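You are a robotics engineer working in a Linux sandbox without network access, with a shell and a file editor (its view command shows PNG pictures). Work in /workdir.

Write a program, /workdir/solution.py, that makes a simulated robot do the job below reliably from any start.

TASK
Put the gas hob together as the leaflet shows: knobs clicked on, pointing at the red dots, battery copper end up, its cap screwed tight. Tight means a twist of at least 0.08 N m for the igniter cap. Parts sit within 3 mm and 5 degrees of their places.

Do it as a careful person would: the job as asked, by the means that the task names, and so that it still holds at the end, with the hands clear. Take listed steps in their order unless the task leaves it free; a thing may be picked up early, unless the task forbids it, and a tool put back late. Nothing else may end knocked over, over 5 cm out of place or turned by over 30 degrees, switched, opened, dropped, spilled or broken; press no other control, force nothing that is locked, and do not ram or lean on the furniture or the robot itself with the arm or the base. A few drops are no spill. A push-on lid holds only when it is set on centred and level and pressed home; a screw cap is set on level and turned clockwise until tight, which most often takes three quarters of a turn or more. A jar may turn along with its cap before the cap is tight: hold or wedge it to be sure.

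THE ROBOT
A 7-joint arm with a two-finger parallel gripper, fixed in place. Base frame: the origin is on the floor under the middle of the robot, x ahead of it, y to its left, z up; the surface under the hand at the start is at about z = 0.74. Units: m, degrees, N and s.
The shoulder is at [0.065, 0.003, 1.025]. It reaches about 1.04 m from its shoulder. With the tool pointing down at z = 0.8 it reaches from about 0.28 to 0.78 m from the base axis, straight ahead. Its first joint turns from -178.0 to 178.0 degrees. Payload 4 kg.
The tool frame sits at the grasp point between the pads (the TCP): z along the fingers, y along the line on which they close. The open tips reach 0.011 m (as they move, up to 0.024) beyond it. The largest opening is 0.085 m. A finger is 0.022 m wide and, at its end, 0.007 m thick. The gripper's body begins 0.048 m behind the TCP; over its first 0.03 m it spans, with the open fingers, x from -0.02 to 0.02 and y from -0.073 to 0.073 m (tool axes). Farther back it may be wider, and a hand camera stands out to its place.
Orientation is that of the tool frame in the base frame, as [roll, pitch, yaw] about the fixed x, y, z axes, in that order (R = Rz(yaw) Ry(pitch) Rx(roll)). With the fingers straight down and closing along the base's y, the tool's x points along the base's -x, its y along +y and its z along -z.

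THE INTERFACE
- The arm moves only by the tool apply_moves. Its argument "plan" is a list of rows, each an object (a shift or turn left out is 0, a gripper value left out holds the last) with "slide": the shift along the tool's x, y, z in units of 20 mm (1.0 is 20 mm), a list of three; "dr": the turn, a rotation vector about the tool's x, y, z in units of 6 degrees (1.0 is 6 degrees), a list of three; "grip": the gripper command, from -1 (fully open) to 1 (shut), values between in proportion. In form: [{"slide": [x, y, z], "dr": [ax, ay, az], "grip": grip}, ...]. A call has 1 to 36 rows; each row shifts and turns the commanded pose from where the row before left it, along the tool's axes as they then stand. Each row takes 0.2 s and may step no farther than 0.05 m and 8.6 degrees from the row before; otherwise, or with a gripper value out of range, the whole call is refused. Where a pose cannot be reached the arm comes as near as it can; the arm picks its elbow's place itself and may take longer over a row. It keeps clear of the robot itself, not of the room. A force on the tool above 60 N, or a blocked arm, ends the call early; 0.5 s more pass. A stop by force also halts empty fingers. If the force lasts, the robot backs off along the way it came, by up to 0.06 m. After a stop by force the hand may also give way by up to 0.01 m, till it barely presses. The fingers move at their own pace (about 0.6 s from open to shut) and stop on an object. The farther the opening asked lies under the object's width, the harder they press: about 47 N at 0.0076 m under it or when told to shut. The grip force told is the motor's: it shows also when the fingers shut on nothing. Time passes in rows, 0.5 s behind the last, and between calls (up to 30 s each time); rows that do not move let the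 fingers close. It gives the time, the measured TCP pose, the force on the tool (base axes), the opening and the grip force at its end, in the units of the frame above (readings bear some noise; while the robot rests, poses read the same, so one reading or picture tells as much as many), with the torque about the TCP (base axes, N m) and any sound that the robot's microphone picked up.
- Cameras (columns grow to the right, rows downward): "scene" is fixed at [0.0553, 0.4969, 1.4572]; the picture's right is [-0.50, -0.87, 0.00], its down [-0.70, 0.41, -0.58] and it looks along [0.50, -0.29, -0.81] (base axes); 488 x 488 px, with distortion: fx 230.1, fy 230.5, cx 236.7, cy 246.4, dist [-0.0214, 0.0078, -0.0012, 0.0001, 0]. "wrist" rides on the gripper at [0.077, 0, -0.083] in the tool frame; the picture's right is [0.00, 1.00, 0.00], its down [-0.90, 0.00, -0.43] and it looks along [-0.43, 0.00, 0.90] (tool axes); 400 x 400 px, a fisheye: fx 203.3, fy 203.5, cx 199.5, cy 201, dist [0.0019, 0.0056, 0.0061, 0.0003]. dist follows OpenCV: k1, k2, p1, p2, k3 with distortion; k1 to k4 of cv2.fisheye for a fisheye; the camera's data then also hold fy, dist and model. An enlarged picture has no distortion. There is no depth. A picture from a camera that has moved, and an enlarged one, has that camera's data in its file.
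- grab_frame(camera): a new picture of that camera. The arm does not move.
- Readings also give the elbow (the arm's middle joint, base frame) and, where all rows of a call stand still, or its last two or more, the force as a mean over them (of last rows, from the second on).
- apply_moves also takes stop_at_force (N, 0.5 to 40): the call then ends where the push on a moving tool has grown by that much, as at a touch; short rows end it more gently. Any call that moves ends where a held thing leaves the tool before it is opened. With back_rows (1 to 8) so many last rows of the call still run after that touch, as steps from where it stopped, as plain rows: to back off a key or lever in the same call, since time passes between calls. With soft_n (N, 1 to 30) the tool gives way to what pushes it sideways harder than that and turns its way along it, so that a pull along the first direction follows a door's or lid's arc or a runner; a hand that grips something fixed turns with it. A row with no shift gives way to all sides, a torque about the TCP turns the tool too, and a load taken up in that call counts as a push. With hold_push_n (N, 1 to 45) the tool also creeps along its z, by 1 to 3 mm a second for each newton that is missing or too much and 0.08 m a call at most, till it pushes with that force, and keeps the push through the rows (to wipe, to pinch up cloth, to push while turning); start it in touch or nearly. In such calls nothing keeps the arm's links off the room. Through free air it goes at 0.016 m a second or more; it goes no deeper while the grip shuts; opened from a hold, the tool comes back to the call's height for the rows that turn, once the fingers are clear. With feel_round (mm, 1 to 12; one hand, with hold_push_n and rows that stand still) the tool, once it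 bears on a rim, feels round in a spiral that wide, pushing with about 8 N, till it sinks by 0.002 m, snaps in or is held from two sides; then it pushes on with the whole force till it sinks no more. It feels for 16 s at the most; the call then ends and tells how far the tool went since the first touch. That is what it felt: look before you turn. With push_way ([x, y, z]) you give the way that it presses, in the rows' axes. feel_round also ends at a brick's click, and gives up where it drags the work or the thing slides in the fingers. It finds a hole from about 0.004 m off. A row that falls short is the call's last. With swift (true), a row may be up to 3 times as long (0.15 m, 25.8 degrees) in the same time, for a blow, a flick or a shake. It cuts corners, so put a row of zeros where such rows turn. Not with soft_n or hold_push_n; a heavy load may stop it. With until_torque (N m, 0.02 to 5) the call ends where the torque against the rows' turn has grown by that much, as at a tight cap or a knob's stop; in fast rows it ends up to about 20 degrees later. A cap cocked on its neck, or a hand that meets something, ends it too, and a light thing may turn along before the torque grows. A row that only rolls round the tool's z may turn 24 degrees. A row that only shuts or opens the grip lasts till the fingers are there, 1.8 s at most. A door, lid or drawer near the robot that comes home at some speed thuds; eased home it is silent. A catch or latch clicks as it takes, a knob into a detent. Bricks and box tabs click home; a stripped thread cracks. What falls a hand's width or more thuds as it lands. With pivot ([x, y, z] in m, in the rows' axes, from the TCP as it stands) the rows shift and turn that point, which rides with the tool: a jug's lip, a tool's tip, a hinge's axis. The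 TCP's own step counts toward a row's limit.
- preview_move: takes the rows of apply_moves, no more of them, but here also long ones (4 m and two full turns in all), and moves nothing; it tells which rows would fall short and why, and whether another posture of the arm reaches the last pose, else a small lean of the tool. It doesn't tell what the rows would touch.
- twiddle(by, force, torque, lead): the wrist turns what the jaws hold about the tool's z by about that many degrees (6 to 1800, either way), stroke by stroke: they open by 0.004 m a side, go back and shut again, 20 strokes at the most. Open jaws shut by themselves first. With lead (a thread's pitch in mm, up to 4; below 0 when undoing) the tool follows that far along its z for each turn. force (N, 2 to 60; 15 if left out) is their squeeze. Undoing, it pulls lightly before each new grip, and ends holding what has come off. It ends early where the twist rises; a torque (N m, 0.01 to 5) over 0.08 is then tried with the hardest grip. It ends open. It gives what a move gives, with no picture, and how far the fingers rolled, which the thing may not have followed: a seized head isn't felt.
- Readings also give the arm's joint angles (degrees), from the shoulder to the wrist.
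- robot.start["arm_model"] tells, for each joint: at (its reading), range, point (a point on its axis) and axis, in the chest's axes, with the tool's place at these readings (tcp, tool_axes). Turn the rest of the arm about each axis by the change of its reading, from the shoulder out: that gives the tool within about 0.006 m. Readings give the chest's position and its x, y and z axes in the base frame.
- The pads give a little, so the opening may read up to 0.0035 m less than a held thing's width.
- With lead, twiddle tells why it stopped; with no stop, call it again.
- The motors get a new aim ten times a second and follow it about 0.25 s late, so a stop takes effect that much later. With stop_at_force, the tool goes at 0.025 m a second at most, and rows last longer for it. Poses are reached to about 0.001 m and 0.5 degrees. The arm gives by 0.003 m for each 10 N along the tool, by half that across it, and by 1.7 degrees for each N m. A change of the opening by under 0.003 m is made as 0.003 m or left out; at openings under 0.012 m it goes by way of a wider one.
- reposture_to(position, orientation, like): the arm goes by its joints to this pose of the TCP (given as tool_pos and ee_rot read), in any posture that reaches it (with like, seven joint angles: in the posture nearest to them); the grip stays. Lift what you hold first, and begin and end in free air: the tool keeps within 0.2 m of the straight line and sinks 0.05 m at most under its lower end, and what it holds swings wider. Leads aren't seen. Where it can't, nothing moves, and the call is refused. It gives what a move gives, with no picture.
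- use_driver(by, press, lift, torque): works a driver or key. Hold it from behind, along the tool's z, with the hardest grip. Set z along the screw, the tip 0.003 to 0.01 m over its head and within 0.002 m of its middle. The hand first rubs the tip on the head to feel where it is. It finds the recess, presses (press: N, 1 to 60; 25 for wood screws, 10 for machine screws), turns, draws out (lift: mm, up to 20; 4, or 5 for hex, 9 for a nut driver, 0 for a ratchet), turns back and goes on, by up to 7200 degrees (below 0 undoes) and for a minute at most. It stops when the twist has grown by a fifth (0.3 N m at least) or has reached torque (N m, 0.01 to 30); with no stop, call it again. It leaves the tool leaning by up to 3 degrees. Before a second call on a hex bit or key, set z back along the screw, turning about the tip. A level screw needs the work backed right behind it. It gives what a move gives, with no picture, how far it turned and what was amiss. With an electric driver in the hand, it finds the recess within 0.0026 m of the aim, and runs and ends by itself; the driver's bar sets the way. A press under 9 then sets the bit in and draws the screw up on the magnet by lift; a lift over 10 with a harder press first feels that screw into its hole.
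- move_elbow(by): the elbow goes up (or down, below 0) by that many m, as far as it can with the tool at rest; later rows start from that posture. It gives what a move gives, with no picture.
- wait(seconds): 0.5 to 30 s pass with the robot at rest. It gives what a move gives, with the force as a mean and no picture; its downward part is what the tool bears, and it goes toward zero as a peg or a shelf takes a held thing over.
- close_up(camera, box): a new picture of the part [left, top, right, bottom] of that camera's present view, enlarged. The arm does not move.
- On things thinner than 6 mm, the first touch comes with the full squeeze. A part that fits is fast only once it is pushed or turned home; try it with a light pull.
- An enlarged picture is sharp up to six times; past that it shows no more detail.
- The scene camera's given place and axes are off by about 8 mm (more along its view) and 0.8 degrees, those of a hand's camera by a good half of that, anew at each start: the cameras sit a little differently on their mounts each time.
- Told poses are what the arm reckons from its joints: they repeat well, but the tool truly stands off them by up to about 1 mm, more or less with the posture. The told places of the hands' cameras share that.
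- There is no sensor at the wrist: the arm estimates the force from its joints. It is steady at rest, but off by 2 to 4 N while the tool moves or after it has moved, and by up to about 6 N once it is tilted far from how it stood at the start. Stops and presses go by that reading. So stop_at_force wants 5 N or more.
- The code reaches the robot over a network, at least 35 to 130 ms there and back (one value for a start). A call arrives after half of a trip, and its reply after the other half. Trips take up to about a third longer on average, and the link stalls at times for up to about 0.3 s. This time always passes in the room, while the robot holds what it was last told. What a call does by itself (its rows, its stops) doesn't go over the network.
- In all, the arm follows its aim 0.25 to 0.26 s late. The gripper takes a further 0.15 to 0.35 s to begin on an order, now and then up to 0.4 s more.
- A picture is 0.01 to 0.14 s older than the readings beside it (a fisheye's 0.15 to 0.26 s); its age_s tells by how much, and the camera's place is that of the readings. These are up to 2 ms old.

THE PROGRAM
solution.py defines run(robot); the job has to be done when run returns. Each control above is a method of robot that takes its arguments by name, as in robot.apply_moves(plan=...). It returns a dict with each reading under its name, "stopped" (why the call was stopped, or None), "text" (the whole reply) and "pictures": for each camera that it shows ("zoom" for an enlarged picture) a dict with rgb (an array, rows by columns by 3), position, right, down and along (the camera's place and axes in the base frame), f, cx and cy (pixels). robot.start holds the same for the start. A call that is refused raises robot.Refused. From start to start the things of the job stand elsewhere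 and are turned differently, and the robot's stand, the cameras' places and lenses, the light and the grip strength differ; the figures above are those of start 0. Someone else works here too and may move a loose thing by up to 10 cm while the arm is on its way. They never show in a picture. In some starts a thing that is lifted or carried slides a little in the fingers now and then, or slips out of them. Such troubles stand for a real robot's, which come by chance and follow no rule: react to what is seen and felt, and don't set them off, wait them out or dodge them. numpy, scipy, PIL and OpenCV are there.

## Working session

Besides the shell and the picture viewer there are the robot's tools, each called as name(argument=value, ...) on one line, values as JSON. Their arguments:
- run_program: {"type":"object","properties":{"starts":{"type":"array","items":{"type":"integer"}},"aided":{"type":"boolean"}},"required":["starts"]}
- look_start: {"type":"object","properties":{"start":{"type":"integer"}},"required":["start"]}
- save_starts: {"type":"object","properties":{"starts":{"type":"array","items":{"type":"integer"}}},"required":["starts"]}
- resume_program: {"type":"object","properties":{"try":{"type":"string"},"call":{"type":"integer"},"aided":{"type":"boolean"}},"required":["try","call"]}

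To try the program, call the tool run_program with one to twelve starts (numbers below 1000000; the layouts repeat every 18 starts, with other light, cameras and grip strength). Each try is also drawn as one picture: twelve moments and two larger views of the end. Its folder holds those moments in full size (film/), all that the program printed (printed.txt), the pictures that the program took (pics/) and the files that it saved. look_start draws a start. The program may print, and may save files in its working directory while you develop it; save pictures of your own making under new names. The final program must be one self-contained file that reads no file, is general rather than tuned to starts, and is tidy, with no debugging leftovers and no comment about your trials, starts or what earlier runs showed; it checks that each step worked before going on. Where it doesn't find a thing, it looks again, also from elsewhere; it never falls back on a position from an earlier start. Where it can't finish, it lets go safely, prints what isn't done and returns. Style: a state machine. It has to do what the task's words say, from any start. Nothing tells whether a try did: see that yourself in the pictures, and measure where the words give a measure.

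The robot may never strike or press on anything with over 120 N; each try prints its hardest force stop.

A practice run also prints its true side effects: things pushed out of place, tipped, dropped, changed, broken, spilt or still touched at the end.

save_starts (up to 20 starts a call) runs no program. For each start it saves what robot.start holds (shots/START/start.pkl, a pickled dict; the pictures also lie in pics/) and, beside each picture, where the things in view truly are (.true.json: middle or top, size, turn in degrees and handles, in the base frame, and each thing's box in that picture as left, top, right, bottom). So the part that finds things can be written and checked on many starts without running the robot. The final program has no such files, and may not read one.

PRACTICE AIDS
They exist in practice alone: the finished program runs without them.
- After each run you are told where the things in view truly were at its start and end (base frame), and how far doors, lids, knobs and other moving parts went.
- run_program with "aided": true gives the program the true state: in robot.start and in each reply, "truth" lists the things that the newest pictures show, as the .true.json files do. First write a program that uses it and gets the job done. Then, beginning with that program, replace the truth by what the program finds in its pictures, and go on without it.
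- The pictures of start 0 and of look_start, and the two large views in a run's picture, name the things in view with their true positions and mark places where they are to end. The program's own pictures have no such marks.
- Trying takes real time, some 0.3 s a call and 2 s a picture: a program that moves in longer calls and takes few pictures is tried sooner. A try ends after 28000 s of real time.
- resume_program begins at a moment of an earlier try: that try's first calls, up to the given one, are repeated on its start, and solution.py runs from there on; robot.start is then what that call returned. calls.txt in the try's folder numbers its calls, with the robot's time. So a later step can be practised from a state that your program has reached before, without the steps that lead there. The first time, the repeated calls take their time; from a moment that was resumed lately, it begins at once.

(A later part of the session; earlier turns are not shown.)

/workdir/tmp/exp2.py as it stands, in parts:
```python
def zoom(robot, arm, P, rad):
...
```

```bash
cd /workdir; cat src/a_head.py src/b_shapes.py
```

```text
"""Puts the gas hob together in the leaflet's order: crowns, caps, battery, igniter cap, knobs,
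grates, trivet.

Every thing is modelled as a few prisms. The one model serves to find the thing in a picture, to
measure it on the table, in the fingers and in its place, and to keep the hand clear of it.
Lengths are in metres (the shapes in millimetres), angles in degrees, poses are 4 x 4 matrices.
"""
from collections import namedtuple
from dataclasses import dataclass, field
from functools import lru_cache
from itertools import product

import cv2
import numpy as np
from scipy import ndimage
from scipy.optimize import least_squares
from scipy.spatial.transform import Rotation

MM = 0.001
TABLE_Z = 0.740
PLATE_Z = 0.810


# ---------------------------------------------------------------- poses

def about(axis, degrees):
    """The rotation matrix for a turn about "x", "y" or "z"."""
    c, s = np.cos(np.radians(degrees)), np.sin(np.radians(degrees))
    return np.array({"x": [[1, 0, 0], [0, c, -s], [0, s, c]],
                     "y": [[c, 0, s], [0, 1, 0], [-s, 0, c]],
                     "z": [[c, -s, 0], [s, c, 0], [0, 0, 1]]}[axis])


def pose(position=(0, 0, 0), rotation=np.eye(3)):
    matrix = np.eye(4)
    matrix[:3, :3], matrix[:3, 3] = rotation, position
    return matrix


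def upright(x, y, z, yaw=0.0):
    return pose((x, y, z), about("z", yaw))


def inverse(frame):
    return pose(-frame[:3, 3] @ frame[:3, :3], frame[:3, :3].T)


def transform(frame, points):
    return np.asarray(points) @ frame[:3, :3].T + frame[:3, 3]


def nudged(frame, change):
    """The pose shifted by change[:3] and turned by the vector change[3:] (radians), base axes."""
    turn = Rotation.from_rotvec(change[3:]).as_matrix()
    return pose(frame[:3, 3] + change[:3], turn @ frame[:3, :3])


def raised(frame, height):
    return pose((0, 0, height)) @ frame


def at_height(frame, z):
    return raised(frame, z - frame[2, 3])


def yaw_of(frame):
    return np.degrees(np.arctan2(frame[1, 0], frame[0, 0]))


def tilt_of(frame):
    return np.degrees(np.arccos(np.clip(frame[2, 2], -1, 1)))


def wrap(degrees, period=360):
    return (degrees + period / 2) % period - period / 2


def apart(a, b):
    """The level distance between two poses."""
    return np.linalg.norm(a[:2, 3] - b[:2, 3])


def turn_between(a, b):
    """The rotation vector (degrees, in a's axes) that turns pose a into pose b."""
    return Rotation.from_matrix(a[:3, :3].T @ b[:3, :3]).as_rotvec(degrees=True)


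def between(a, b, share):
    turn = Rotation.from_rotvec(turn_between(a, b) * share, degrees=True).as_matrix()
    return pose(a[:3, 3] + (b[:3, 3] - a[:3, 3]) * share, a[:3, :3] @ turn)


# ---------------------------------------------------------------- shapes

def disc(radius, z0, z1, x=0, y=0, bore=None):
    """An upright cylinder, or a ring if it has a bore (millimetres)."""
    return (x, y, (z0 + z1) / 2, 0, 0, (z1 - z0) / 2, radius, radius - bore if bore else 1e6, 0)


def circle(radius, z, x=0, y=0):
    return disc(radius, z, z, x, y)


def block(x0, x1, y0, y1, z0, z1, yaw=0):
    """A box (millimetres), turned by yaw about the body's z."""
    x, y, _ = about("z", yaw) @ [(x0 + x1) / 2, (y0 + y1) / 2, 0]
    return (x, y, (z0 + z1) / 2, abs(x1 - x0) / 2, abs(y1 - y0) / 2, (z1 - z0) / 2, 0, 1e6, yaw)


class Body:
    """A rigid shape made of discs and blocks, with points along its level edges."""

    def __init__(self, prisms, marks=None, spacing=2.0):
        """The marks, where given, are the prisms whose edges show in pictures."""
        table = np.array(prisms, float)
        self.middle, self.half = table[:, 0:3] * MM, table[:, 3:6] * MM
        self.radius, self.wall = table[:, 6] * MM, table[:, 7] * MM
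        self.cos, self.sin = np.cos(np.radians(table[:, 8])), np.sin(np.radians(table[:, 8]))
        outlines = [self._outline(prism, spacing) for prism in marks or prisms]
        self.edges, self.tangents = (np.concatenate(part) for part in zip(*outlines))
        self.height = (self.middle[:, 2] + self.half[:, 2]).max()
        self.span = (np.hypot(*self.middle[:, :2].T) + np.hypot(*self.half[:, :2].T)
                     + self.radius).max()

    @staticmethod
    def _outline(prism, spacing):
        x, y, z, half_x, half_y, half_z, radius, wall, yaw = prism
        points, tangents = [], []
        for r in [r for r in (radius, radius - wall) if r > 0]:
            count = max(16, int(2 * np.pi * r / spacing))
            for angle in np.arange(count) * 2 * np.pi / count:
                points.append((r * np.cos(angle), r * np.sin(angle), 0))
                tangents.append((-np.sin(angle), np.cos(angle), 0))
        if not radius:
            corners = np.array([(1, 1, 0), (-1, 1, 0), (-1, -1, 0), (1, -1, 0)]) * (half_x, half_y, 0)
            for a, b in zip(corners, np.roll(corners, 1, axis=0)):
                length = np.linalg.norm(b - a)
                count = max(2, int(length / spacing))
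                points += [a + (b - a) * (i + 0.5) / count for i in range(count)]
                tangents += [(b - a) / length] * count
        levels = sorted({z - half_z, z + half_z})
        points = [transform(upright(x, y, level, yaw), points) for level in levels]
        tangents = np.array(tangents) @ about("z", yaw).T
        return np.concatenate(points) * MM, np.tile(tangents, (len(levels), 1))

    def distance(self, points):
        """How far the points (in the body's frame) lie outside of it; below zero inside."""
        offset = points[..., None, :] - self.middle
        dx = np.abs(offset[..., 0] * self.cos + offset[..., 1] * self.sin) - self.half[:, 0]
        dy = np.abs(offset[..., 1] * self.cos - offset[..., 0] * self.sin) - self.half[:, 1]
        side = (np.hypot(np.maximum(dx, 0), np.maximum(dy, 0))
                + np.minimum(np.maximum(dx, dy), 0) - self.radius)
        side = np.maximum(side, -side - self.wall)
        up = np.abs(offset[..., 2]) - self.half[:, 2]
        return (np.hypot(np.maximum(side, 0), np.maximum(up, 0))
                + np.minimum(np.maximum(side, up), 0)).min(axis=-1)


Placed = namedtuple("Placed", "body pose")


def distance_to(things, points):
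    """The distance of each point (base frame) to the nearest of the things."""
    nearest = np.full(points.shape[:-1], 1.0)
    for thing in things:
        local = transform(inverse(thing.pose), points)
        near = np.linalg.norm(local, axis=-1) < thing.body.span + thing.body.height + 0.04
        nearest[near] = np.minimum(nearest[near], thing.body.distance(local[near]))
    return nearest


# The hob's frame: the middle of its top plate, x to the back, y away from the knobs.
BURNERS = (("large", -73, 145), ("medium", 73, 145), ("medium", 73, -55), ("small", -73, -55))
CROWN_RADIUS = {"large": 30, "medium": 26, "small": 21}
SPINDLES = tuple((x, -205) for x in (61, 0, -61, -122))
TUBE = (122, -205)
GRATE_MIDDLES = ((0, 145), (0, -55))
FEET = tuple(product((-141, 141), (-91, 91)))


def hob_body():
    prisms, marks = [block(-160, 160, -250, 250, -70, 0), disc(10.4, 0, 12, *TUBE, bore=7.6)], []
    for size, x, y in BURNERS:
        r = CROWN_RADIUS[size]
        pin = (r + 7) / np.sqrt(2)
        prisms += [disc(r + 2, 0, 10, x, y, bore=r - 7.3), disc(2.5, 0, 19, x + pin, y - pin)]
        marks += [circle(r + 22, 0.3, x, y), circle(r + 2, 10, x, y)]
    for x, y in SPINDLES:
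        prisms.append(disc(3, 0, 13, x, y))
        marks += [circle(12.1, 1, x, y), circle(2.85, 0.2, x, y - 26.1)]
    cups = [disc(7.5, 0, 5, x + dx, y + dy, bore=4.7) for (x, y), (dx, dy) in product(GRATE_MIDDLES, FEET)]
    return Body(prisms + cups, [*marks, *cups, disc(10.4, 0, 12, *TUBE)], 2.5)


def grate_body():
    bars = [block(-144, 144, y - 3, y + 3, 32, 42) for y in (-91, 91)]
    bars += [block(x - 3, x + 3, -88, 88, 32, 42) for x in (-141, 0, 141)]
    for side in (-1, 1):
        bars += [block(x - 3, x + 3, side * 23, side * 88, 32, 42) for x in (-73, 73)]
        bars += [block(side * a, side * b, -3, 3, 32, 42) for a, b in ((3, 50), (96, 138))]
    return Body(bars + [disc(3.5, 0, 32, x, y) for x, y in FEET], spacing=5.0)


def trivet_body():
    plate = [disc(50, 7, 12, bore=43.9), disc(28, 7, 12, bore=16.8)]
    plate += [block(28, 44, -2.5, 2.5, 7, 12, yaw) for yaw in range(0, 360, 60)]
    return Body([*plate, disc(22, 0, 7, bore=16.8)], plate, 2.5)


def crown_body(r):
    bore = r - 11.65
    return Body([disc(r, 12, 19, bore=r - 6.6), disc(r, 8, 12, bore=bore), disc(r - 8, 0, 8, bore=bore)],
                [disc(r, 8.3, 19), circle(r - 5.6, 19), circle(r - 6.6, 18), disc(bore, 0.4, 12)])


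def cap_body(r):
    return Body([disc(r, 6, 12.7), disc(r - 1.6, 6, 14), disc(r - 9, 0, 6)],
                [disc(r, 7.3, 12.7), circle(r - 1.6, 14)], 1.5)


HOB = hob_body()
GRATE = grate_body()
TRIVET = trivet_body()
BATTERY = Body([disc(7, 0.3, 35.8), disc(7, 35.8, 48.4), circle(2.8, 50.2)], spacing=1.0)
IGNITER_CAP = Body([disc(15, 0.5, 29.3), disc(8.1, 30, 33)], spacing=1.5)
KNOB = Body([disc(17, 0.2, 6.6), block(-15.7, 15.7, -6, 6, 7, 22.7), block(3, 15, -1.3, 1.3, 23, 23)],
            spacing=1.0)


def tip_reach(opening):
    """How far the fingertips reach beyond the TCP: they swing on 57 mm links."""
    return np.sqrt(0.05715 ** 2 - (opening / 2 - 0.0064) ** 2) - 0.0333


@lru_cache(maxsize=None)
def hand_body(opening_mm):
    """The gripper with its cameras and the wrist, in the tool frame."""
    gap, tip = opening_mm / 2, tip_reach(opening_mm * MM) / MM
    prisms = [block(-37, 37, -50, 50, -140, -78), block(-58, -37, -20, 20, -120, -80),
              block(30, 90, -47, 47, -170, -135), disc(46, -350, -140)]
    for side in (-1, 1):
        for half_x, inner, outer, back, front in (
                (11, gap, gap + 7, tip - 12, tip), (11, gap, gap + 11, tip - 24, tip - 12),
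                (11, gap, gap + 16, tip - 38, tip - 24), (14, gap, gap + 26, tip - 46, tip - 38),
                (19, 0.7 * gap, gap + 29, -48, tip - 44), (20, 0.3 * gap, 55 + 0.43 * gap, -78, -48)):
            prisms.append(block(-half_x, half_x, side * inner, side * outer, back, front))
    return Body(prisms + [block(60, 100, -16, 16, -107, -75)], spacing=6.0)
```

```bash
cd /workdir; cat src/c_arm.py src/d_vision.py
```

```text
# ---------------------------------------------------------------- the arm

SHOULDER = np.array([0.06, 0.0, 1.025])
UPPER_ARM, FOREARM, WRIST_TO_TCP = 0.4208, 0.3143, 0.3095
WIDE_OPEN = 0.085


def attitude(heading, lean=0.0):
    """Fingers down, the camera toward the heading; a lean swings the fingertips that way too."""
    return about("z", heading) @ np.diag([1.0, -1.0, -1.0]) @ about("y", lean)


def bearing_of(point):
    return np.degrees(np.arctan2(point[1] - SHOULDER[1], point[0] - SHOULDER[0]))


def joints_for(tool):
    """The joint angles for a tool pose with the elbow up, or None if it is out of reach."""
    wrist = tool[:3, 3] - WRIST_TO_TCP * tool[:3, 2] - SHOULDER
    bend = (wrist @ wrist - UPPER_ARM ** 2 - FOREARM ** 2) / (2 * UPPER_ARM * FOREARM)
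    if abs(bend) > 1:
        return None
    elbow = np.arccos(bend)
    shoulder = (np.arctan2(np.hypot(*wrist[:2]), wrist[2])
                - np.arctan2(FOREARM * np.sin(elbow), UPPER_ARM + FOREARM * bend))
    swing, shoulder, elbow = np.degrees([np.arctan2(wrist[1], wrist[0]), shoulder, elbow])
    hand = (about("z", swing) @ about("y", shoulder + elbow)).T @ tool[:3, :3] @ about("z", 180)
    twist, nod, roll = np.degrees([np.arctan2(hand[1, 2], hand[0, 2]), np.arccos(hand[2, 2]),
                                   np.arctan2(hand[2, 1], -hand[2, 0])])
    return np.array([swing, shoulder, 0.0, elbow, -twist, nod, -roll])


def within_reach(tool):
    """Whether the arm takes this pose with room to spare in every joint."""
    angles = joints_for(tool)
    return (angles is not None and angles[1] > -5 and 22 < angles[3] < 141
            and abs(angles[4]) < 120 and angles[5] < 113 and abs(angles[6]) < 135)


def straight(start, end, step=0.035):
    """The poses of a straight move, one for each row."""
    count = max(np.linalg.norm(end[:3, 3] - start[:3, 3]) / step,
                np.linalg.norm(turn_between(start, end)) / 8, 1)
    count = int(np.ceil(count))
    return [between(start, end, (row + 1) / count) for row in range(count)]


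def round_the_shoulder(start, end):
    """The poses of a swing round the shoulder. It draws in early and reaches out late."""
    def polar(tool):
        bearing = bearing_of(tool[:3, 3])
        heading = np.degrees(np.arctan2(tool[0, 1], -tool[1, 1]))
        lean = np.degrees(np.arctan2(tool[2, 0], -tool[2, 2]))
        return np.array([bearing, wrap(heading - bearing), tool[2, 3], lean,
                         np.linalg.norm(tool[:2, 3] - SHOULDER[:2])])

    a, b = polar(start), polar(end)
    poses = []
    for share in np.linspace(0, 1, 201)[1:-1]:
        outward = share ** 4 if b[4] > a[4] else 1 - (1 - share) ** 4
        bearing, heading, z, lean, radius = a + (b - a) * [share, share, share, outward, outward]
        x, y, _ = SHOULDER + about("z", bearing) @ [radius, 0, 0]
        poses.append(pose((x, y, z), attitude(bearing + heading, lean)))
    kept = [start]
    for tool, following in zip(poses, poses[1:] + [end]):
        if len(straight(kept[-1], following)) > 1:
            kept.append(tool)
    return kept[1:] + [end]


class Arm:
    """The robot's controls in terms of poses, with its newest readings.

    Rows count from the commanded pose, which isn't told; "aim" keeps track of it.
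    """

    def __init__(self, robot):
        self.robot = robot
        self.asked_opening = WIDE_OPEN
        self.heard = ""
        self._note(robot.start)

    def _note(self, reply, aim=None):
        turn = Rotation.from_euler("xyz", reply["ee_rot"], degrees=True)
        self.pose = pose(reply["tool_pos"], turn.as_matrix())
        self.opening = reply["gripper_width"]
        self.force = np.array(reply["ft_force"])
        self.joints = np.array(reply["joint angles"])
        self.stopped = reply["stopped"]
        self.heard += f" {reply.get('heard', '')}"
        reached = aim is not None and np.linalg.norm((aim - self.pose)[:3, 3]) < 3 * MM
        self.aim = between(aim, self.pose, 0.3) if reached else self.pose

    def follow(self, waypoints, step=0.035, rest=2, **options):
        """Goes straight from pose to pose. Tells whether it got through without a stop."""
        path = [self.aim]
        for waypoint in waypoints:
            path += straight(path[-1], waypoint, step)
        path += [path[-1]] * rest
        rows = [{"slide": ((b - a)[:3, 3] @ a[:3, :3] / 0.02).tolist(),
                 "dr": (turn_between(a, b) / 6).tolist(),
                 "grip": 1 - 2 * self.asked_opening / WIDE_OPEN} for a, b in zip(path, path[1:])]
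        for first in range(0, len(rows), 36):
            self._note(self.robot.apply_moves(plan=rows[first:first + 36], **options), path[-1])
            if self.stopped:
                return False
        return True

    def travel(self, goal, height):
        """Rises to the height, swings over and comes down on the goal."""
        start, end = (at_height(tool, max(tool[2, 3], height)) for tool in (self.aim, goal))
        return self.follow([start, *round_the_shoulder(start, end), goal])

    def lower(self, goal):
        """Lines up over the goal and comes down gently. Tells whether it touched something."""
        return not self.follow([at_height(goal, self.aim[2, 3]), goal], 3 * MM, 0, stop_at_force=6)

    def set_opening(self, opening):
        self.asked_opening = float(np.clip(opening, 0, WIDE_OPEN))
        self.follow([], rest=3)

    def reposture(self, tool):
        """Goes to the pose by the joints, with the elbow up."""
        angles = Rotation.from_matrix(tool[:3, :3]).as_euler("xyz", degrees=True)
        self._note(self.robot.reposture_to(position=tool[:3, 3].tolist(), orientation=angles.tolist(),
                                           like=joints_for(tool).tolist()), tool)


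# ---------------------------------------------------------------- seeing

FAINTEST_EDGE = 0.02
Fit = namedtuple("Fit", "pose support shown mount_change")


def edge_field(rgb):
    """For each pixel the squared colour slope as a complex number, so that its sign drops out.

    Changes of tint count more than changes of brightness, which shadows also make.
    """
    smooth, level = cv2.GaussianBlur(rgb, (0, 0), 1), cv2.GaussianBlur(rgb, (0, 0), 5) + 20
    slope = (cv2.Sobel(smooth, -1, 1, 0) + 1j * cv2.Sobel(smooth, -1, 0, 1)) / (8 * level)
    grey = slope.mean(axis=2)
    return grey ** 2 + 9 * ((slope - grey[..., None]) ** 2).mean(axis=2)


def sample(image, pixels):
    """The image's values at a 2-d array of pixels, each given as column + 1j * row."""
    if np.iscomplexobj(image):
        return sample(image.real, pixels) + 1j * sample(image.imag, pixels)
    return cv2.remap(np.ascontiguousarray(image, np.float32), pixels.real.astype(np.float32),
                     pixels.imag.astype(np.float32), cv2.INTER_CUBIC, None, cv2.BORDER_REPLICATE)


class View:
    """An enlarged picture of the hand's camera, and where camera and hand were."""

    def __init__(self, picture, camera, hand):
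        self.rgb = np.asarray(picture["rgb"], np.float32)
        self.focal, self.centre = picture["f"], complex(picture["cx"], picture["cy"])
        self.camera, self.hand = camera, hand
        self.field = edge_field(self.rgb)

    def project(self, points, mount_change=np.eye(4)):
        local = transform(inverse(self.camera @ mount_change), points)
        depth = np.maximum(local[..., 2], MM)
        return self.centre + self.focal * (local[..., 0] + 1j * local[..., 1]) / depth

    def contains(self, pixels):
        rows, columns = self.field.shape
        return (abs(pixels.real - columns / 2) < columns / 2 - 4) & (abs(pixels.imag - rows / 2) < rows / 2 - 4)

    def pixel_size(self, point):
        return max(transform(inverse(self.camera), point)[2], 0.05) / self.focal

    def sees(self, points, things, margin):
        """Whether the way from each point to the camera stays clear of the things."""
        toward = self.camera[:3, 3] - points
        lengths = np.linalg.norm(toward, axis=1, keepdims=True)
        shares = np.minimum(np.r_[0.8, 1.6, 2.5:30:2, 30:130:4] * MM, lengths - 0.03) / lengths
        return distance_to(things, points[:, None] + toward[:, None] * shares[..., None]).min(axis=1) > margin

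    def edges_of(self, thing, others=()):
        """The numbers of the thing's edge points that show, and their share of all that could."""
        points = transform(thing.pose, thing.body.edges)
        framed = np.flatnonzero(self.contains(self.project(points)))
        chosen = framed[::len(framed) // 500 + 1]
        facing = chosen[self.sees(points[chosen], [thing], -0.15 * MM)]
        shown = facing[self.sees(points[facing], [self.hand, *others], 0.7 * MM)]
        return shown, len(framed) / len(points) * len(shown) / max(len(facing), 1)

    def outline(self, thing, chosen, mount_change=np.eye(4)):
        """The pixels of the chosen edge points, and the edges' unit normals there."""
        points, tangents = thing.body.edges[chosen], thing.body.tangents[chosen]
        pixels = self.project(transform(thing.pose, points), mount_change)
        along = self.project(transform(thing.pose, points + tangents * 0.1 * MM), mount_change) - pixels
        return pixels, 1j * along / np.maximum(abs(along), 1e-9)

    def nearest_edges(self, pixels, normals, reach):
        """How far along each normal (pixels) a like-directed edge lies; nan where none does."""
        offsets = np.linspace(-reach, reach, 2 * int(2 * reach) + 1)
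        field = sample(self.field, pixels[:, None] + normals[:, None] * offsets)
        strength = np.sqrt(np.maximum((field * normals[:, None].conj() ** 2).real, 0))
        left, middle, right = strength[:, :-2], strength[:, 1:-1], strength[:, 2:]
        peaks = (middle >= left) & (middle > right) & (middle > FAINTEST_EDGE)
        best = np.argmax(peaks * np.sqrt(middle) * (1 - 0.6 * abs(offsets[1:-1]) / reach), axis=1)
        left, middle, right, found = (a[np.arange(len(best)), best] for a in (left, middle, right, peaks))
        between_samples = (right - left) / np.maximum(4 * middle - 2 * left - 2 * right, 1e-9)
        return np.where(found, offsets[best + 1] + between_samples * (offsets[1] - offsets[0]), np.nan)

    def colour_at(self, points):
        return np.median(sample(self.rgb, self.project(np.atleast_2d(points))[None])[0], axis=0)


def freedom(shift=0.0, lift=0.0, tilt=0.0, yaw=0.0):
    """How far a pose may be off, as six spreads (given in millimetres and degrees)."""
    return np.r_[np.array([shift, shift, lift]) * MM, np.radians([tilt, tilt, yaw])]


def align(views, thing, spread, others=(), reach=3 * MM, mount_spread=np.zeros(6)):
    """Moves a thing's model (and, if it is free, the camera's mount) onto the pictures' edges.

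    The support is the share of the shown edge points that then have an edge at their place.
    """
    spreads = np.r_[spread, mount_spread]
    free = np.eye(12)[spreads > 0]
    state = np.zeros(len(free))
    chosen, shown = zip(*(view.edges_of(thing, others) for view in views))
    pairs = [(view, points) for view, points in zip(views, chosen) if len(points) > 10]
    if not pairs:
        return Fit(thing.pose, 0.0, 0.0, np.eye(4))
    sizes = [view.pixel_size(transform(thing.pose, thing.body.edges[points]).mean(axis=0))
             for view, points in pairs]
    noise = np.concatenate([np.full(len(points), max(0.25 * MM / size, 0.5))
                            for (_, points), size in zip(pairs, sizes)])

    def poses(state):
        change = state @ free * spreads
        return nudged(thing.pose, change[:6]), nudged(np.eye(4), change[6:])

    def outlines(state):
        moved, mount_change = poses(state)
        return [view.outline(Placed(thing.body, moved), points, mount_change) for view, points in pairs]

    def gaps(outlines, reach):
        return np.concatenate([view.nearest_edges(*outline, max(reach / size, 2.0)) for (view, _),
                               outline, size in zip(pairs, outlines, sizes)]) / noise

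    for reach in np.geomspace(reach, 0.7 * MM, 6):
        now = outlines(state)
        wanted = gaps(now, reach)
        found = np.isfinite(wanted)
        pixels, normals = np.concatenate(now, axis=1)
        moves = [np.concatenate(outlines(state + step), axis=1)[0] - pixels for step in 0.01 * np.eye(len(free))]
        slopes = ((np.array(moves) * normals.conj()).real / (0.01 * noise)).T[found]
        step = np.zeros(len(free))
        for softness in (reach / (0.7 * MM) * 2.0 ** -np.arange(3)).clip(min=1.0).repeat(2):
            weights = 20 * len(pairs) / len(noise) / (1 + ((wanted[found] - slopes @ step) / softness) ** 2)
            step = np.linalg.solve(slopes.T * weights @ slopes + np.eye(len(free)),
                                   slopes.T * weights @ wanted[found] - state)
        state += step
    moved, mount_change = poses(state)
    return Fit(moved, np.mean(abs(gaps(outlines(state), 0.7 * MM)) < 2), max(shown), mount_change)


def candidates(view, body, face, period, window, half_width, least_score):
    """Upright poses round the window's pose at which the edges of the body's face stand out.

    The face is the height of a level face; its edges repeat after the period (0: it is round).
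    """
    top = window[:3, 3] + (0, 0, face)
    pitch = max(view.pixel_size(top), body.span / 80, half_width / 200, 0.5 * MM)
    steps = np.arange(-half_width, half_width, pitch)
    grid = top + np.stack([*np.meshgrid(steps, steps), np.zeros((len(steps),) * 2)], axis=-1)
    pixels = view.project(grid)
    framed = view.contains(pixels).astype(np.float32)
    fineness = pitch / view.pixel_size(top)
    field = edge_field(sample(cv2.GaussianBlur(view.rgb, (0, 0), 0.4 * fineness), pixels).clip(0))
    field *= framed / (abs(field) + 4 * FAINTEST_EDGE ** 2)

    on_face = abs(body.edges[:, 2] - face) < 1.8 * MM
    points, tangents = (array[on_face, :2] @ (1, 1j) for array in (body.edges, body.tangents))
    radius = int(abs(points).max() / pitch) + 2
    yaws = np.arange(0, period, np.degrees(1.5 / radius)) if period else [0.0]
    best, best_yaw = np.zeros(framed.shape), np.zeros(framed.shape)
    for yaw in yaws:
        turn = np.exp(1j * np.radians(yaw))
        cells = tuple(np.rint(part + radius).astype(int) for part in
                      ((points * turn / pitch).imag, (points * turn / pitch).real))
        stencil = np.zeros((2 * radius + 1,) * 2, np.complex64)
        np.add.at(stencil, cells, -(tangents * turn) ** 2)
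        real, imaginary, seen = (cv2.filter2D(a, -1, b, borderType=cv2.BORDER_CONSTANT) for a, b in (
            (field.real, stencil.real), (field.imag, stencil.imag), (framed, abs(stencil))))
        score = (real + imaginary) / np.maximum(seen, 0.7 * abs(stencil).sum())
        best_yaw[score > best] = yaw
        best = np.maximum(best, score)
    peaks = np.argwhere((best == ndimage.maximum_filter(best, radius)) & (best > least_score))
    peaks = sorted(map(tuple, peaks), key=lambda cell: -best[cell])
    return [upright(*grid[cell][:2], window[2, 3], best_yaw[cell]) for cell in peaks[:6]]


class Eye:
    """The hand's camera."""

    def __init__(self, robot, arm):
        self.robot, self.arm = robot, arm
        self.lens = robot.start["pictures"]["wrist"]
        axes = np.column_stack([self.lens[axis] for axis in ("right", "down", "along")])
        self.mount = inverse(arm.pose) @ pose(self.lens["position"], Rotation.from_matrix(axes).as_matrix())

    def look(self, *spots):
        """An enlarged picture that takes in the spots, each a point and a level radius round it."""
        camera = self.arm.pose @ self.mount
        ring = np.array([about("z", angle)[0] for angle in range(0, 360, 20)])
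        local = transform(inverse(camera), np.concatenate([point + radius * ring for point, radius in spots]))
        aside = np.maximum(np.hypot(*local[:, :2].T), 1e-9)
        pixels = (self.lens["f"] * local[:, :2] * (np.arctan2(aside, local[:, 2]) / aside)[:, None]
                  + (self.lens["cx"], self.lens["cy"]))
        size = len(self.lens["rgb"])
        low, high = pixels.min(axis=0).clip(0, size), pixels.max(axis=0).clip(0, size)
        half = max((high - low).max() / 2, size / 12)
        middle = ((low + high) / 2).clip(half, size - half)
        reply = self.robot.close_up(camera="wrist", box=[int(v) for v in (*middle - half, *middle + half)])
        hand = Placed(hand_body(round(self.arm.opening / MM)), self.arm.pose)
        return View(reply["pictures"]["zoom"], camera, hand)
```

```bash
cd /workdir; cat src/dev_log.py tmp/off.py tmp/mont.py tmp/exp3.py
```

```text
class Logged:
    """dev: logs every call"""
    SKIP = ('time_s','tool_pos','ee_rot','ft_force','moment','gripper_width','grasp_force','joint angles','stopped','text','elbow','chest position','chest axes','truth','pictures','mean force',"joints allow a turn about the tool's z of")
    def __init__(s, robot):
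        s._r = robot; s.start = robot.start; s.Refused = robot.Refused; s.out = open('log.txt', 'w', buffering=1); s.n = 0; s.truth = robot.start.get('truth'); s.views = open('views.jsonl', 'w', buffering=1); s.last = robot.start; s.tag = ''
    def say(s, *a):
        print('   #', *a, file=s.out)
    def __getattr__(s, name):
        def call(**k):
            s.n += 1
            try:
                r = getattr(s._r, name)(**k)
            except s._r.Refused as e:
                print(s.n, name, 'REFUSED', e, file=s.out); raise
            if 'truth' in r: s.truth = r['truth']
            a = {x: (len(v) if x == 'plan' else v) for x, v in k.items() if x not in ('camera', 'like', 'position', 'orientation')}
            if name == 'close_up':
                import json; print(json.dumps([s.n, s.tag, s.last['tool_pos'], s.last['ee_rot'], s.last['gripper_width']]), file=s.views)
            if 'tool_pos' in r:
                s.last = r
                print(s.n, name[:5], ' '.join(f'{x}={v}' for x, v in a.items()), f"t{r['time_s']}", np.round(np.array(r['tool_pos']) * 1000, 1).tolist(), r['ee_rot'], 'F', r['ft_force'], 'M', r['moment'], 'w', round(r['gripper_width'] * 1000, 1), 'g', r['grasp_force'],
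                      'q', np.round(r['joint angles']).astype(int).tolist(), (r['stopped'] or '')[:60], [(x[:20], str(v)[:110]) for x, v in r.items() if x not in s.SKIP and not x.startswith('stopped in')] or '', file=s.out)
            else:
                print(s.n, name, a, file=s.out)
            return r
        return call
np.set_printoptions(precision=4, suppress=True, linewidth=170)
# offline helpers
import glob,json,re,ast,os,time,sys
exec(''.join(open(f).read() for f in sorted(glob.glob('/workdir/src/[a-z]_*.py'))))
np.set_printoptions(precision=4,suppress=True,linewidth=170)
def T_of(p,r): return pose(p,Rotation.from_euler('xyz',r,degrees=True).as_matrix())
def nominal():
    a=np.radians(25.5); return pose([0.077,0,-0.083],np.column_stack([[0,1,0],[-np.cos(a),0,-np.sin(a)],[-np.sin(a),0,np.cos(a)]]))
def records(run):
    fs=sorted(glob.glob(run+'/pics/*zoom.json'),key=lambda f:int(os.path.basename(f).split('_')[0])); out=[]
    if os.path.exists(run+'/views.jsonl'):
        for l in open(run+'/views.jsonl'):
            n,tag,p,r,w=json.loads(l); out.append((n,tag,T_of(p,r),w))
    else:
        for l in open(run+'/log.txt'):
            m=re.search(r't[\d.]+ (\[.*?\]) (\[.*?\]).* w ([\d.]+) g',l)
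            if m: T=T_of(np.array(ast.literal_eval(m[1]))/1000,ast.literal_eval(m[2])); w=float(m[3])/1000
            if 'close_up' in l: out.append((int(l.split()[0]),'',T,w))
    return [(f,*o) for f,o in zip(fs[len(fs)-len(out):],out)]
def view_of(rec,mount):
    f,n,tag,T,w=rec; d=json.load(open(f)); d['rgb']=cv2.imread(f[:-5]+'.png')[:,:,::-1]
    v=View(d,T@mount,Placed(hand_body(round(w/MM)),T)); v.name=os.path.basename(f)[:-10]; v.tag=tag; v.n=n
    return v
def draw(v,things,others=(),text='',scale=1):
    im=cv2.resize(v.rgb[:,:,::-1].astype(np.uint8),None,fx=scale,fy=scale,interpolation=cv2.INTER_CUBIC)
    for t in things:
        ch,_=v.edges_of(t,[o for o in others if o is not t])
        if not len(ch): continue
        px,nr=v.outline(t,ch); size=v.pixel_size(t.pose[:3,3]); g=v.nearest_edges(px,nr,max(0.7*MM/size,2))
        for p,e in zip(px,g):
            cv2.circle(im,(int(round((p.real+.5)*scale-.5)),int(round((p.imag+.5)*scale-.5))),1 if size<0.3*MM or scale>1 else 0,(0,255,0) if abs(e)<max(.5*MM/size,1) else (255,0,255),-1)
    cv2.putText(im,v.name+' '+text,(3,14),0,0.5,(255,255,0),1)
    return im
def sheet(ims,cols,out='tmp/m.png',size=None):
    if size: ims=[cv2.resize(i,(size,size),interpolation=cv2.INTER_AREA) for i in ims]
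    ims=list(ims)
    while len(ims)%cols: ims.append(np.zeros_like(ims[0]))
    cv2.imwrite(out,np.vstack([np.hstack(ims[i:i+cols]) for i in range(0,len(ims),cols)]))
import sys, cv2, numpy as np, glob
# usage: mont.py out cols size [rot] files...
out=sys.argv[1]; cols=int(sys.argv[2]); size=int(sys.argv[3]); fs=sys.argv[4:]
rot=False
if fs[0]=='rot': rot=True; fs=fs[1:]
ims=[]
for f in fs:
    im=cv2.imread(f)
    if rot: im=im[::-1,::-1].copy()
    im=cv2.resize(im,(size,size),interpolation=cv2.INTER_CUBIC if im.shape[0]<size else cv2.INTER_AREA)
    cv2.putText(im,f.split('/')[-1][:-4],(3,14),0,0.45,(0,255,255),1)
    ims.append(im)
while len(ims)%cols: ims.append(np.zeros_like(ims[0]))
cv2.imwrite(out,np.vstack([np.hstack(ims[i:i+cols]) for i in range(0,len(ims),cols)]))


def viewpoint(point):
    radius = np.linalg.norm(point[:2] - SHOULDER[:2]); bearing = bearing_of(point)
    x, y, _ = SHOULDER + about("z", bearing) @ [np.clip(radius - 0.03, 0.33, 0.6), 0, 0]
    return pose((x, y, 1.08), attitude(bearing, np.interp(radius, [0.3, 0.8], [0, 22])))

def run(robot):
    import time
    robot = Logged(robot); arm = Arm(robot); eye = Eye(robot, arm)
    mid = np.array([0.5, 0, PLATE_Z])
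    arm.reposture(viewpoint(mid)); robot.tag = 'hob'
    v = eye.look((mid, 0.3)); t = time.time()
    fits = [align([v], Placed(HOB, c), freedom(5, 8, 1, 2), reach=6 * MM) for c in candidates(v, HOB, 0.3 * MM, 360, pose(mid), 0.45, 0.3)]
    robot.say([(f.pose[:3, 3], round(yaw_of(f.pose), 1), round(f.support, 2), round(f.shown, 2)) for f in fits], time.time() - t)
    f = max(fits, key=lambda f: f.support * f.shown); hob = upright(*f.pose[:2, 3], PLATE_Z, yaw_of(f.pose))
    views = []; robot.tag = 'cal'
    for y, heading, lean, z in ((0, 0, 15, 0.99), (0.12, -80, 10, 0.92), (0.045, 0, 10, 0.9), (-0.15, 80, 10, 0.92)):
        c = transform(hob, [0, y, 0])
        arm.travel(pose((c[0], c[1], z), attitude(bearing_of(c) + heading, lean)), 0.9)
        views.append(eye.look((c, 0.2 if z > 0.95 else 0.15)))
    for reach in (10, 3):
        f = align(views, Placed(HOB, hob), freedom(5, 0, 0, 1), reach=reach * MM, mount_spread=freedom(6, 10, 1, 1))
        hob = f.pose; eye.mount = eye.mount @ f.mount_change
        for v in views: v.camera = v.camera @ f.mount_change
        robot.say('cal', hob[:3, 3], round(yaw_of(hob), 2), round(f.support, 2), f.mount_change[:3, 3] * 1000, turn_between(np.eye(4), f.mount_change))
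    np.savez('cal.npz', hob=hob, mount=eye.mount)
    robot.tag = 'tile'
    for x, y in ((-250, 120), (-150, 370), (-150, 600), (130, 600), (130, 370), (-250, -120), (-150, -370), (-150, -600), (130, -600), (130, -370)):
        p = transform(hob, [x * MM, y * MM, TABLE_Z - PLATE_Z])
        arm.travel(viewpoint(p), 1.08); eye.look((p, 0.19))
```

```bash
cd /workdir; grep "#" runs/01[45]_start*/log.txt | cut -c1-230; ls runs/015_start19 runs/015_start19/pics | head -60; cat tmp/exp2.py
```

```text
runs/014_start0/log.txt:   # [(array([0.5077, 0.0503, 0.8182]), np.float64(-0.1), np.float64(0.87), 1.0), (array([0.5071, 0.346 , 0.8066]), np.float64(-179.2), np.float64(0.34), 1.0)] 3.2154600620269775
runs/014_start0/log.txt:   # cal [0.4997 0.0493 0.81  ] -0.07 0.81 [-0.6584  0.0915 10.4522] [-0.6059  0.0808  0.0694]
runs/014_start0/log.txt:   # cal [0.4996 0.0493 0.81  ] -0.1 0.82 [ 0.0382  0.0195 -0.0097] [ 0.0042 -0.0086  0.0321]
runs/014_start7/log.txt:   # [(array([ 0.4531, -0.0948,  0.8077]), np.float64(-0.3), np.float64(0.82), 1.0)] 3.2377398014068604
runs/014_start7/log.txt:   # cal [ 0.4504 -0.1002  0.81  ] 0.06 0.82 [ 3.0202  1.7716 -0.8499] [-0.2009  0.282  -0.3567]
runs/014_start7/log.txt:   # cal [ 0.4505 -0.1002  0.81  ] 0.18 0.81 [-0.1233  0.0014 -0.0161] [ 0.0017  0.0297 -0.1097]
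runs/015_start19/log.txt:   # [(array([0.5041, 0.0487, 0.8094]), np.float64(0.1), np.float64(0.85), 1.0), (array([0.5054, 0.3403, 0.8093]), np.float64(-179.1), np.float64(0.34), 1.0), (array([0.6912, 0.3096, 0.8107]), np.float64(1
runs/015_start19/log.txt:   # cal [0.4999 0.0506 0.81  ] 0.33 0.85 [-2.2085  4.4214  1.1568] [ 0.111  -0.0901 -0.1972]
runs/015_start19/log.txt:   # cal [0.4999 0.0506 0.81  ] 0.33 0.84 [ 0.0069  0.0184 -0.0001] [ 0.0038 -0.0047  0.0026]
runs/015_start21/log.txt:   # [(array([0.4536, 0.1069, 0.8138]), np.float64(-0.2), np.float64(0.82), 1.0), (array([0.4556, 0.4007, 0.808 ]), np.float64(-179.5), np.float64(0.34), 1.0)] 3.247187852859497
runs/015_start21/log.txt:   # cal [0.4498 0.0999 0.81  ] -0.09 0.85 [4.1941 3.3742 5.3177] [0.2923 0.2552 0.0317]
runs/015_start21/log.txt:   # cal [0.4498 0.0999 0.81  ] -0.08 0.86 [0.0452 0.032  0.0049] [ 0.0069 -0.0021 -0.013 ]
runs/015_start23/log.txt:   # [(array([0.4979, 0.0487, 0.8103]), np.float64(-0.4), np.float64(0.88), 1.0), (array([0.5012, 0.3356, 0.8093]), np.float64(178.9), np.float64(0.34), 1.0)] 6.635235071182251
runs/015_start23/log.txt:   # cal [0.5002 0.0501 0.81  ] -0.03 0.85 [-0.1475 -3.6251  0.77  ] [ 0.0059 -0.2344 -0.4518]
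runs/015_start23/log.txt:   # cal [0.5002 0.0501 0.81  ] -0.01 0.86 [ 0.0521 -0.0158 -0.0035] [-0.0044 -0.0053 -0.0149]
runs/015_start24/log.txt:   # [(array([0.5526, 0.0051, 0.8129]), np.float64(0.1), np.float64(0.86), 1.0), (array([0.554 , 0.2983, 0.8099]), np.float64(-179.1), np.float64(0.3), 1.0)] 6.516088485717773
runs/015_start24/log.txt:   # cal [0.5498 0.0003 0.81  ] -0.06 0.79 [4.242  2.2106 5.5649] [ 0.1739 -0.0784  0.1711]
runs/015_start24/log.txt:   # cal [0.5498 0.0002 0.81  ] -0.06 0.8 [0.0504 0.0239 0.0043] [ 0.0008 -0.0064 -0.009 ]
runs/015_start26/log.txt:   # [(array([0.5042, 0.0478, 0.8094]), np.float64(0.2), np.float64(0.82), 1.0), (array([0.505 , 0.3384, 0.8074]), np.float64(-178.7), np.float64(0.33), 1.0)] 7.7274415493011475
runs/015_start26/log.txt:   # cal [0.4996 0.0497 0.81  ] -0.13 0.84 [-3.1646  3.4317  1.5067] [-0.0544 -0.0541  0.3962]
runs/015_start26/log.txt:   # cal [0.4996 0.0497 0.81  ] -0.15 0.84 [-0.0914  0.0125 -0.013 ] [0.0019 0.0078 0.0221]
runs/015_start27/log.txt:   # [(array([ 0.5492, -0.0478,  0.8062]), np.float64(0.0), np.float64(0.85), 1.0), (array([0.5519, 0.2428, 0.8129]), np.float64(-179.6), np.float64(0.3), 1.0), (array([ 0.7783, -0.1483,  0.8093]), np.floa
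runs/015_start27/log.txt:   # cal [ 0.5511 -0.05    0.81  ] 0.1 0.81 [ 0.8442 -0.5658 -4.0221] [ 0.1256  0.0457 -0.0137]
runs/015_start27/log.txt:   # cal [ 0.5511 -0.05    0.81  ] 0.1 0.81 [0.0042 0.003  0.0023] [ 0.0005 -0.0002 -0.0028]
runs/015_start30/log.txt:   # [(array([ 0.4973, -0.0034,  0.8033]), np.float64(0.8), np.float64(0.83), 1.0), (array([0.496 , 0.2824, 0.8065]), np.float64(-179.3), np.float64(0.32), 1.0)] 6.533967733383179
runs/015_start30/log.txt:   # cal [0.4998 0.0004 0.81  ] 0.0 0.84 [-3.8092 -0.7027 -7.4047] [ 0.013  -0.335   0.6433]
runs/015_start30/log.txt:   # cal [0.4998 0.0005 0.81  ] -0.02 0.85 [-0.0769 -0.0044 -0.002 ] [-0.0024  0.003   0.0275]
runs/015_start32/log.txt:   # [(array([0.5529, 0.054 , 0.8195]), np.float64(-0.2), np.float64(0.86), 1.0), (array([0.549 , 0.3451, 0.8098]), np.float64(-178.5), np.float64(0.35), 1.0)] 7.6521315574646
runs/015_start32/log.txt:   # cal [0.5499 0.0504 0.81  ] -0.26 0.83 [-2.6935  0.546  10.2751] [0.2809 0.7256 0.4137]
runs/015_start32/log.txt:   # cal [0.55   0.0505 0.81  ] -0.27 0.85 [-0.0705  0.0229  0.0082] [0.0077 0.0109 0.0175]
runs/015_start35/log.txt:   # [(array([ 0.4499, -0.198 ,  0.8115]), np.float64(-0.2), np.float64(0.82), 1.0)] 7.234453201293945
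runs/015_start35/log.txt:   # cal [ 0.45   -0.1993  0.81  ] -0.02 0.84 [2.5177 1.1791 0.8721] [ 0.0859 -0.1792 -0.3249]
runs/015_start35/log.txt:   # cal [ 0.45   -0.1994  0.81  ] -0.0 0.84 [ 0.0703 -0.0254 -0.0096] [-0.0016 -0.0083 -0.0149]
runs/015_start19:
cal.npz
calls.txt
film
film.png
log.txt
pics
printed.txt
solution.py
views.jsonl

runs/015_start19/pics:
000_scene.json
000_scene.png
000_wrist.json
000_wrist.png
003_zoom.json
003_zoom.png
006_zoom.json
006_zoom.png
008_zoom.json
008_zoom.png
011_zoom.json
011_zoom.png
013_zoom.json
013_zoom.png
016_zoom.json
016_zoom.png
018_zoom.json
018_zoom.png
021_zoom.json
021_zoom.png
023_zoom.json
023_zoom.png
025_zoom.json
025_zoom.png
028_zoom.json
028_zoom.png
031_zoom.json
031_zoom.png
033_zoom.json
033_zoom.png
036_zoom.json
036_zoom.png
038_zoom.json
038_zoom.png


def zoom(robot, arm, P, rad):
    a = np.radians(25.6); R = arm.pose[:3, :3]
    pos = arm.pose[:3, 3] + R @ [0.077, 0, -0.083]
    C = np.stack([R[:, 1], R @ [-np.cos(a), 0, -np.sin(a)], R @ [-np.sin(a), 0, np.cos(a)]], 1)
    pts = np.array([np.array(P) + rad * np.array([np.cos(t), np.sin(t), 0]) for t in np.arange(0, 6.28, 0.4)])
    c = (pts - pos) @ C; r = np.hypot(c[:, 0], c[:, 1]); uv = 203 * c[:, :2] * (np.arctan2(r, c[:, 2]) / r)[:, None] + 200
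    lo, hi = uv.min(0), uv.max(0); m = (lo + hi) / 2; h = min(max((hi - lo).max() / 2, 33), 199); m = np.clip(m, h, 400 - h)
    robot.close_up(camera='wrist', box=[int(v) for v in (*(m - h), *(m + h))])

def grip_pose(x, y, z, heading, lean, tip_z, width, rise=2.4):
    R = attitude(heading, lean); d = min(11, rise / max(np.tan(np.radians(abs(lean))), 1e-6)) * MM; s = 1 if lean >= 0 else -1
    corner = np.array([x, y, z + tip_z * MM]) - s * d * (about('z', heading) @ [1, 0, 0])
    return pose(corner - R @ [-s * 0.011, 0, tip_reach(width * MM)], R)

def travel(arm, goal, z=0.94):
    a = at_height(arm.pose, max(z, arm.pose[2, 3])); b = at_height(goal, max(z, goal[2, 3]))
    arm.follow(straight(arm.pose, a) + round_the_shoulder(a, b) + straight(b, goal))

def run(robot):
    robot = Logged(robot); arm = Arm(robot)
    H = np.array([0.5006, 0.0496])
    def job(tag, xy, hd, lean, tip_z, width, to, hd2, z0, rad, hover=0.03, extra=16, seat=None, pickz=TABLE_Z):
        robot.say('=====', tag)
        g = grip_pose(*xy, pickz, hd, lean, tip_z, width); robot.say('reach', within_reach(g), joints_for(g))
        arm.asked_opening = min(width + extra, 85) * MM
        travel(arm, raised(g, 0.05)); zoom(robot, arm, (*xy, pickz + 0.01), rad + 0.015)
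        arm.move(raised(g, 0.02)); arm.settle(raised(g, 0.02)); arm.lower(arm.pose[2, 3] - g[2, 3])
        arm.set_opening(0); zoom(robot, arm, (*xy, pickz + 0.01), rad + 0.015)
        t = H + np.array(to) * MM
        p = grip_pose(*t, z0, hd2, lean, tip_z, width); robot.say('reach', within_reach(p), 'goal', p[:3, 3] * 1000)
        travel(arm, raised(p, hover)); arm.settle(raised(p, hover)); zoom(robot, arm, (*t, z0 + hover / 2), rad + 0.03)
        touched = arm.lower(hover + (0.012 if seat is None else seat))
        robot.say('foot z over plate', (arm.pose[2, 3] - p[2, 3] + z0 - PLATE_Z) * 1000, touched)
        zoom(robot, arm, (*t, z0 + 0.01), rad + 0.02)
        return t
    def release(t, width, rad, extra=14):
        arm.set_opening((width + extra) * MM); arm.move(raised(arm.pose, 0.05)); zoom(robot, arm, (*t, PLATE_Z + 0.01), rad + 0.02)

    xy=(0.5845,-0.4905)
    t = job('igniter', xy, -43, 0, 16, 30, (122, -205), -20, PLATE_Z + 0.027, 0.02, hover=0.01, seat=0.026, extra=20)
    for i in range(3):
        r = robot.twiddle(by=540, force=20, torque=0.15, lead=2); arm._note(r); robot.say(r['text'][:600])
        if r['stopped']: break
    arm.set_opening(0.05); release(t, 30, 0.02)
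    # grate, diagonal
    robot.say('==== grate')
    g = grip_pose(0.611, 0.427, TABLE_Z, 43, 0, 28, 28); arm.asked_opening = 0.05
    travel(arm, raised(g, 0.06)); robot.close_up(camera='wrist', box=[0,0,400,400]); robot.close_up(camera='wrist', box=[60,20,340,300])
    arm.move(raised(g, 0.025)); arm.lower(arm.pose[2,3]-g[2,3]); arm.set_opening(0); robot.close_up(camera='wrist', box=[60,20,340,300])
    arm.move(raised(arm.pose,0.03)); robot.wait(seconds=1)
    p = grip_pose(H[0], H[1]+0.145, PLATE_Z, 45, 0, 28, 28); robot.say('goal', p[:3,3]*1000)
    travel(arm, raised(p,0.03)); arm.settle(raised(p,0.03)); robot.close_up(camera='wrist', box=[0,0,400,400]); robot.close_up(camera='wrist', box=[60,20,340,300]); robot.grab_frame(camera='wrist')
    arm.lower(0.04); robot.say('foot', (arm.pose[2,3]-p[2,3])*1000); robot.grab_frame(camera='wrist')
    arm.set_opening(0.05); arm.move(raised(arm.pose,0.08)); robot.grab_frame(camera='wrist')
    # grate, bar, leaned
    robot.say('==== grate 2')
    c = np.array([0.611,-0.332]) + (about('z',3)@[-0.02,0,0])[:2]
    g = grip_pose(*c, TABLE_Z, 3, 20, 29, 6, rise=3); arm.asked_opening = 0.035
    travel(arm, raised(g, 0.06), 0.96); robot.close_up(camera='wrist', box=[0,0,400,400]); robot.close_up(camera='wrist', box=[60,20,340,300])
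    arm.move(raised(g, 0.025)); arm.lower(arm.pose[2,3]-g[2,3]); arm.set_opening(0); robot.close_up(camera='wrist', box=[60,20,340,300])
    arm.move(raised(arm.pose,0.03)); robot.wait(seconds=1)
    p = grip_pose(H[0]-0.02, H[1]-0.055, PLATE_Z, 0, 20, 29, 6, rise=3); robot.say('goal', p[:3,3]*1000)
    arm.move(at_height(arm.pose,0.93)); arm.move(at_height(p,0.93)); arm.move(raised(p,0.03)); arm.settle(raised(p,0.03)); robot.close_up(camera='wrist', box=[0,0,400,400]); robot.close_up(camera='wrist', box=[60,20,340,300]); robot.grab_frame(camera='wrist')
    arm.lower(0.04); robot.say('foot', (arm.pose[2,3]-p[2,3])*1000); robot.grab_frame(camera='wrist')
    arm.set_opening(0.035); arm.move(raised(arm.pose,0.08)); robot.grab_frame(camera='wrist')
    # trivet: closing axis through the gaps at 70 -> heading -20
    t = job('trivet', (0.483,-0.5455), -20, 10, 3, 56, (-73,-55), -30, PLATE_Z+0.037, 0.05, hover=0.02, extra=9); release(t, 56, 0.05, extra=8)
    travel(arm, pose((0.45, 0.0, 1.0), attitude(0))); robot.grab_frame(camera='wrist')
```

```bash
cd /workdir; python tmp/mont.py tmp/m.png 4 400 $(ls runs/015_start19/pics/*zoom.png | tail -10); python -c "
import cv2,glob
print(cv2.imread(sorted(glob.glob('runs/015_start19/pics/*zoom.png'))[-1]).shape)"
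```

```text
(400, 400, 3)
```

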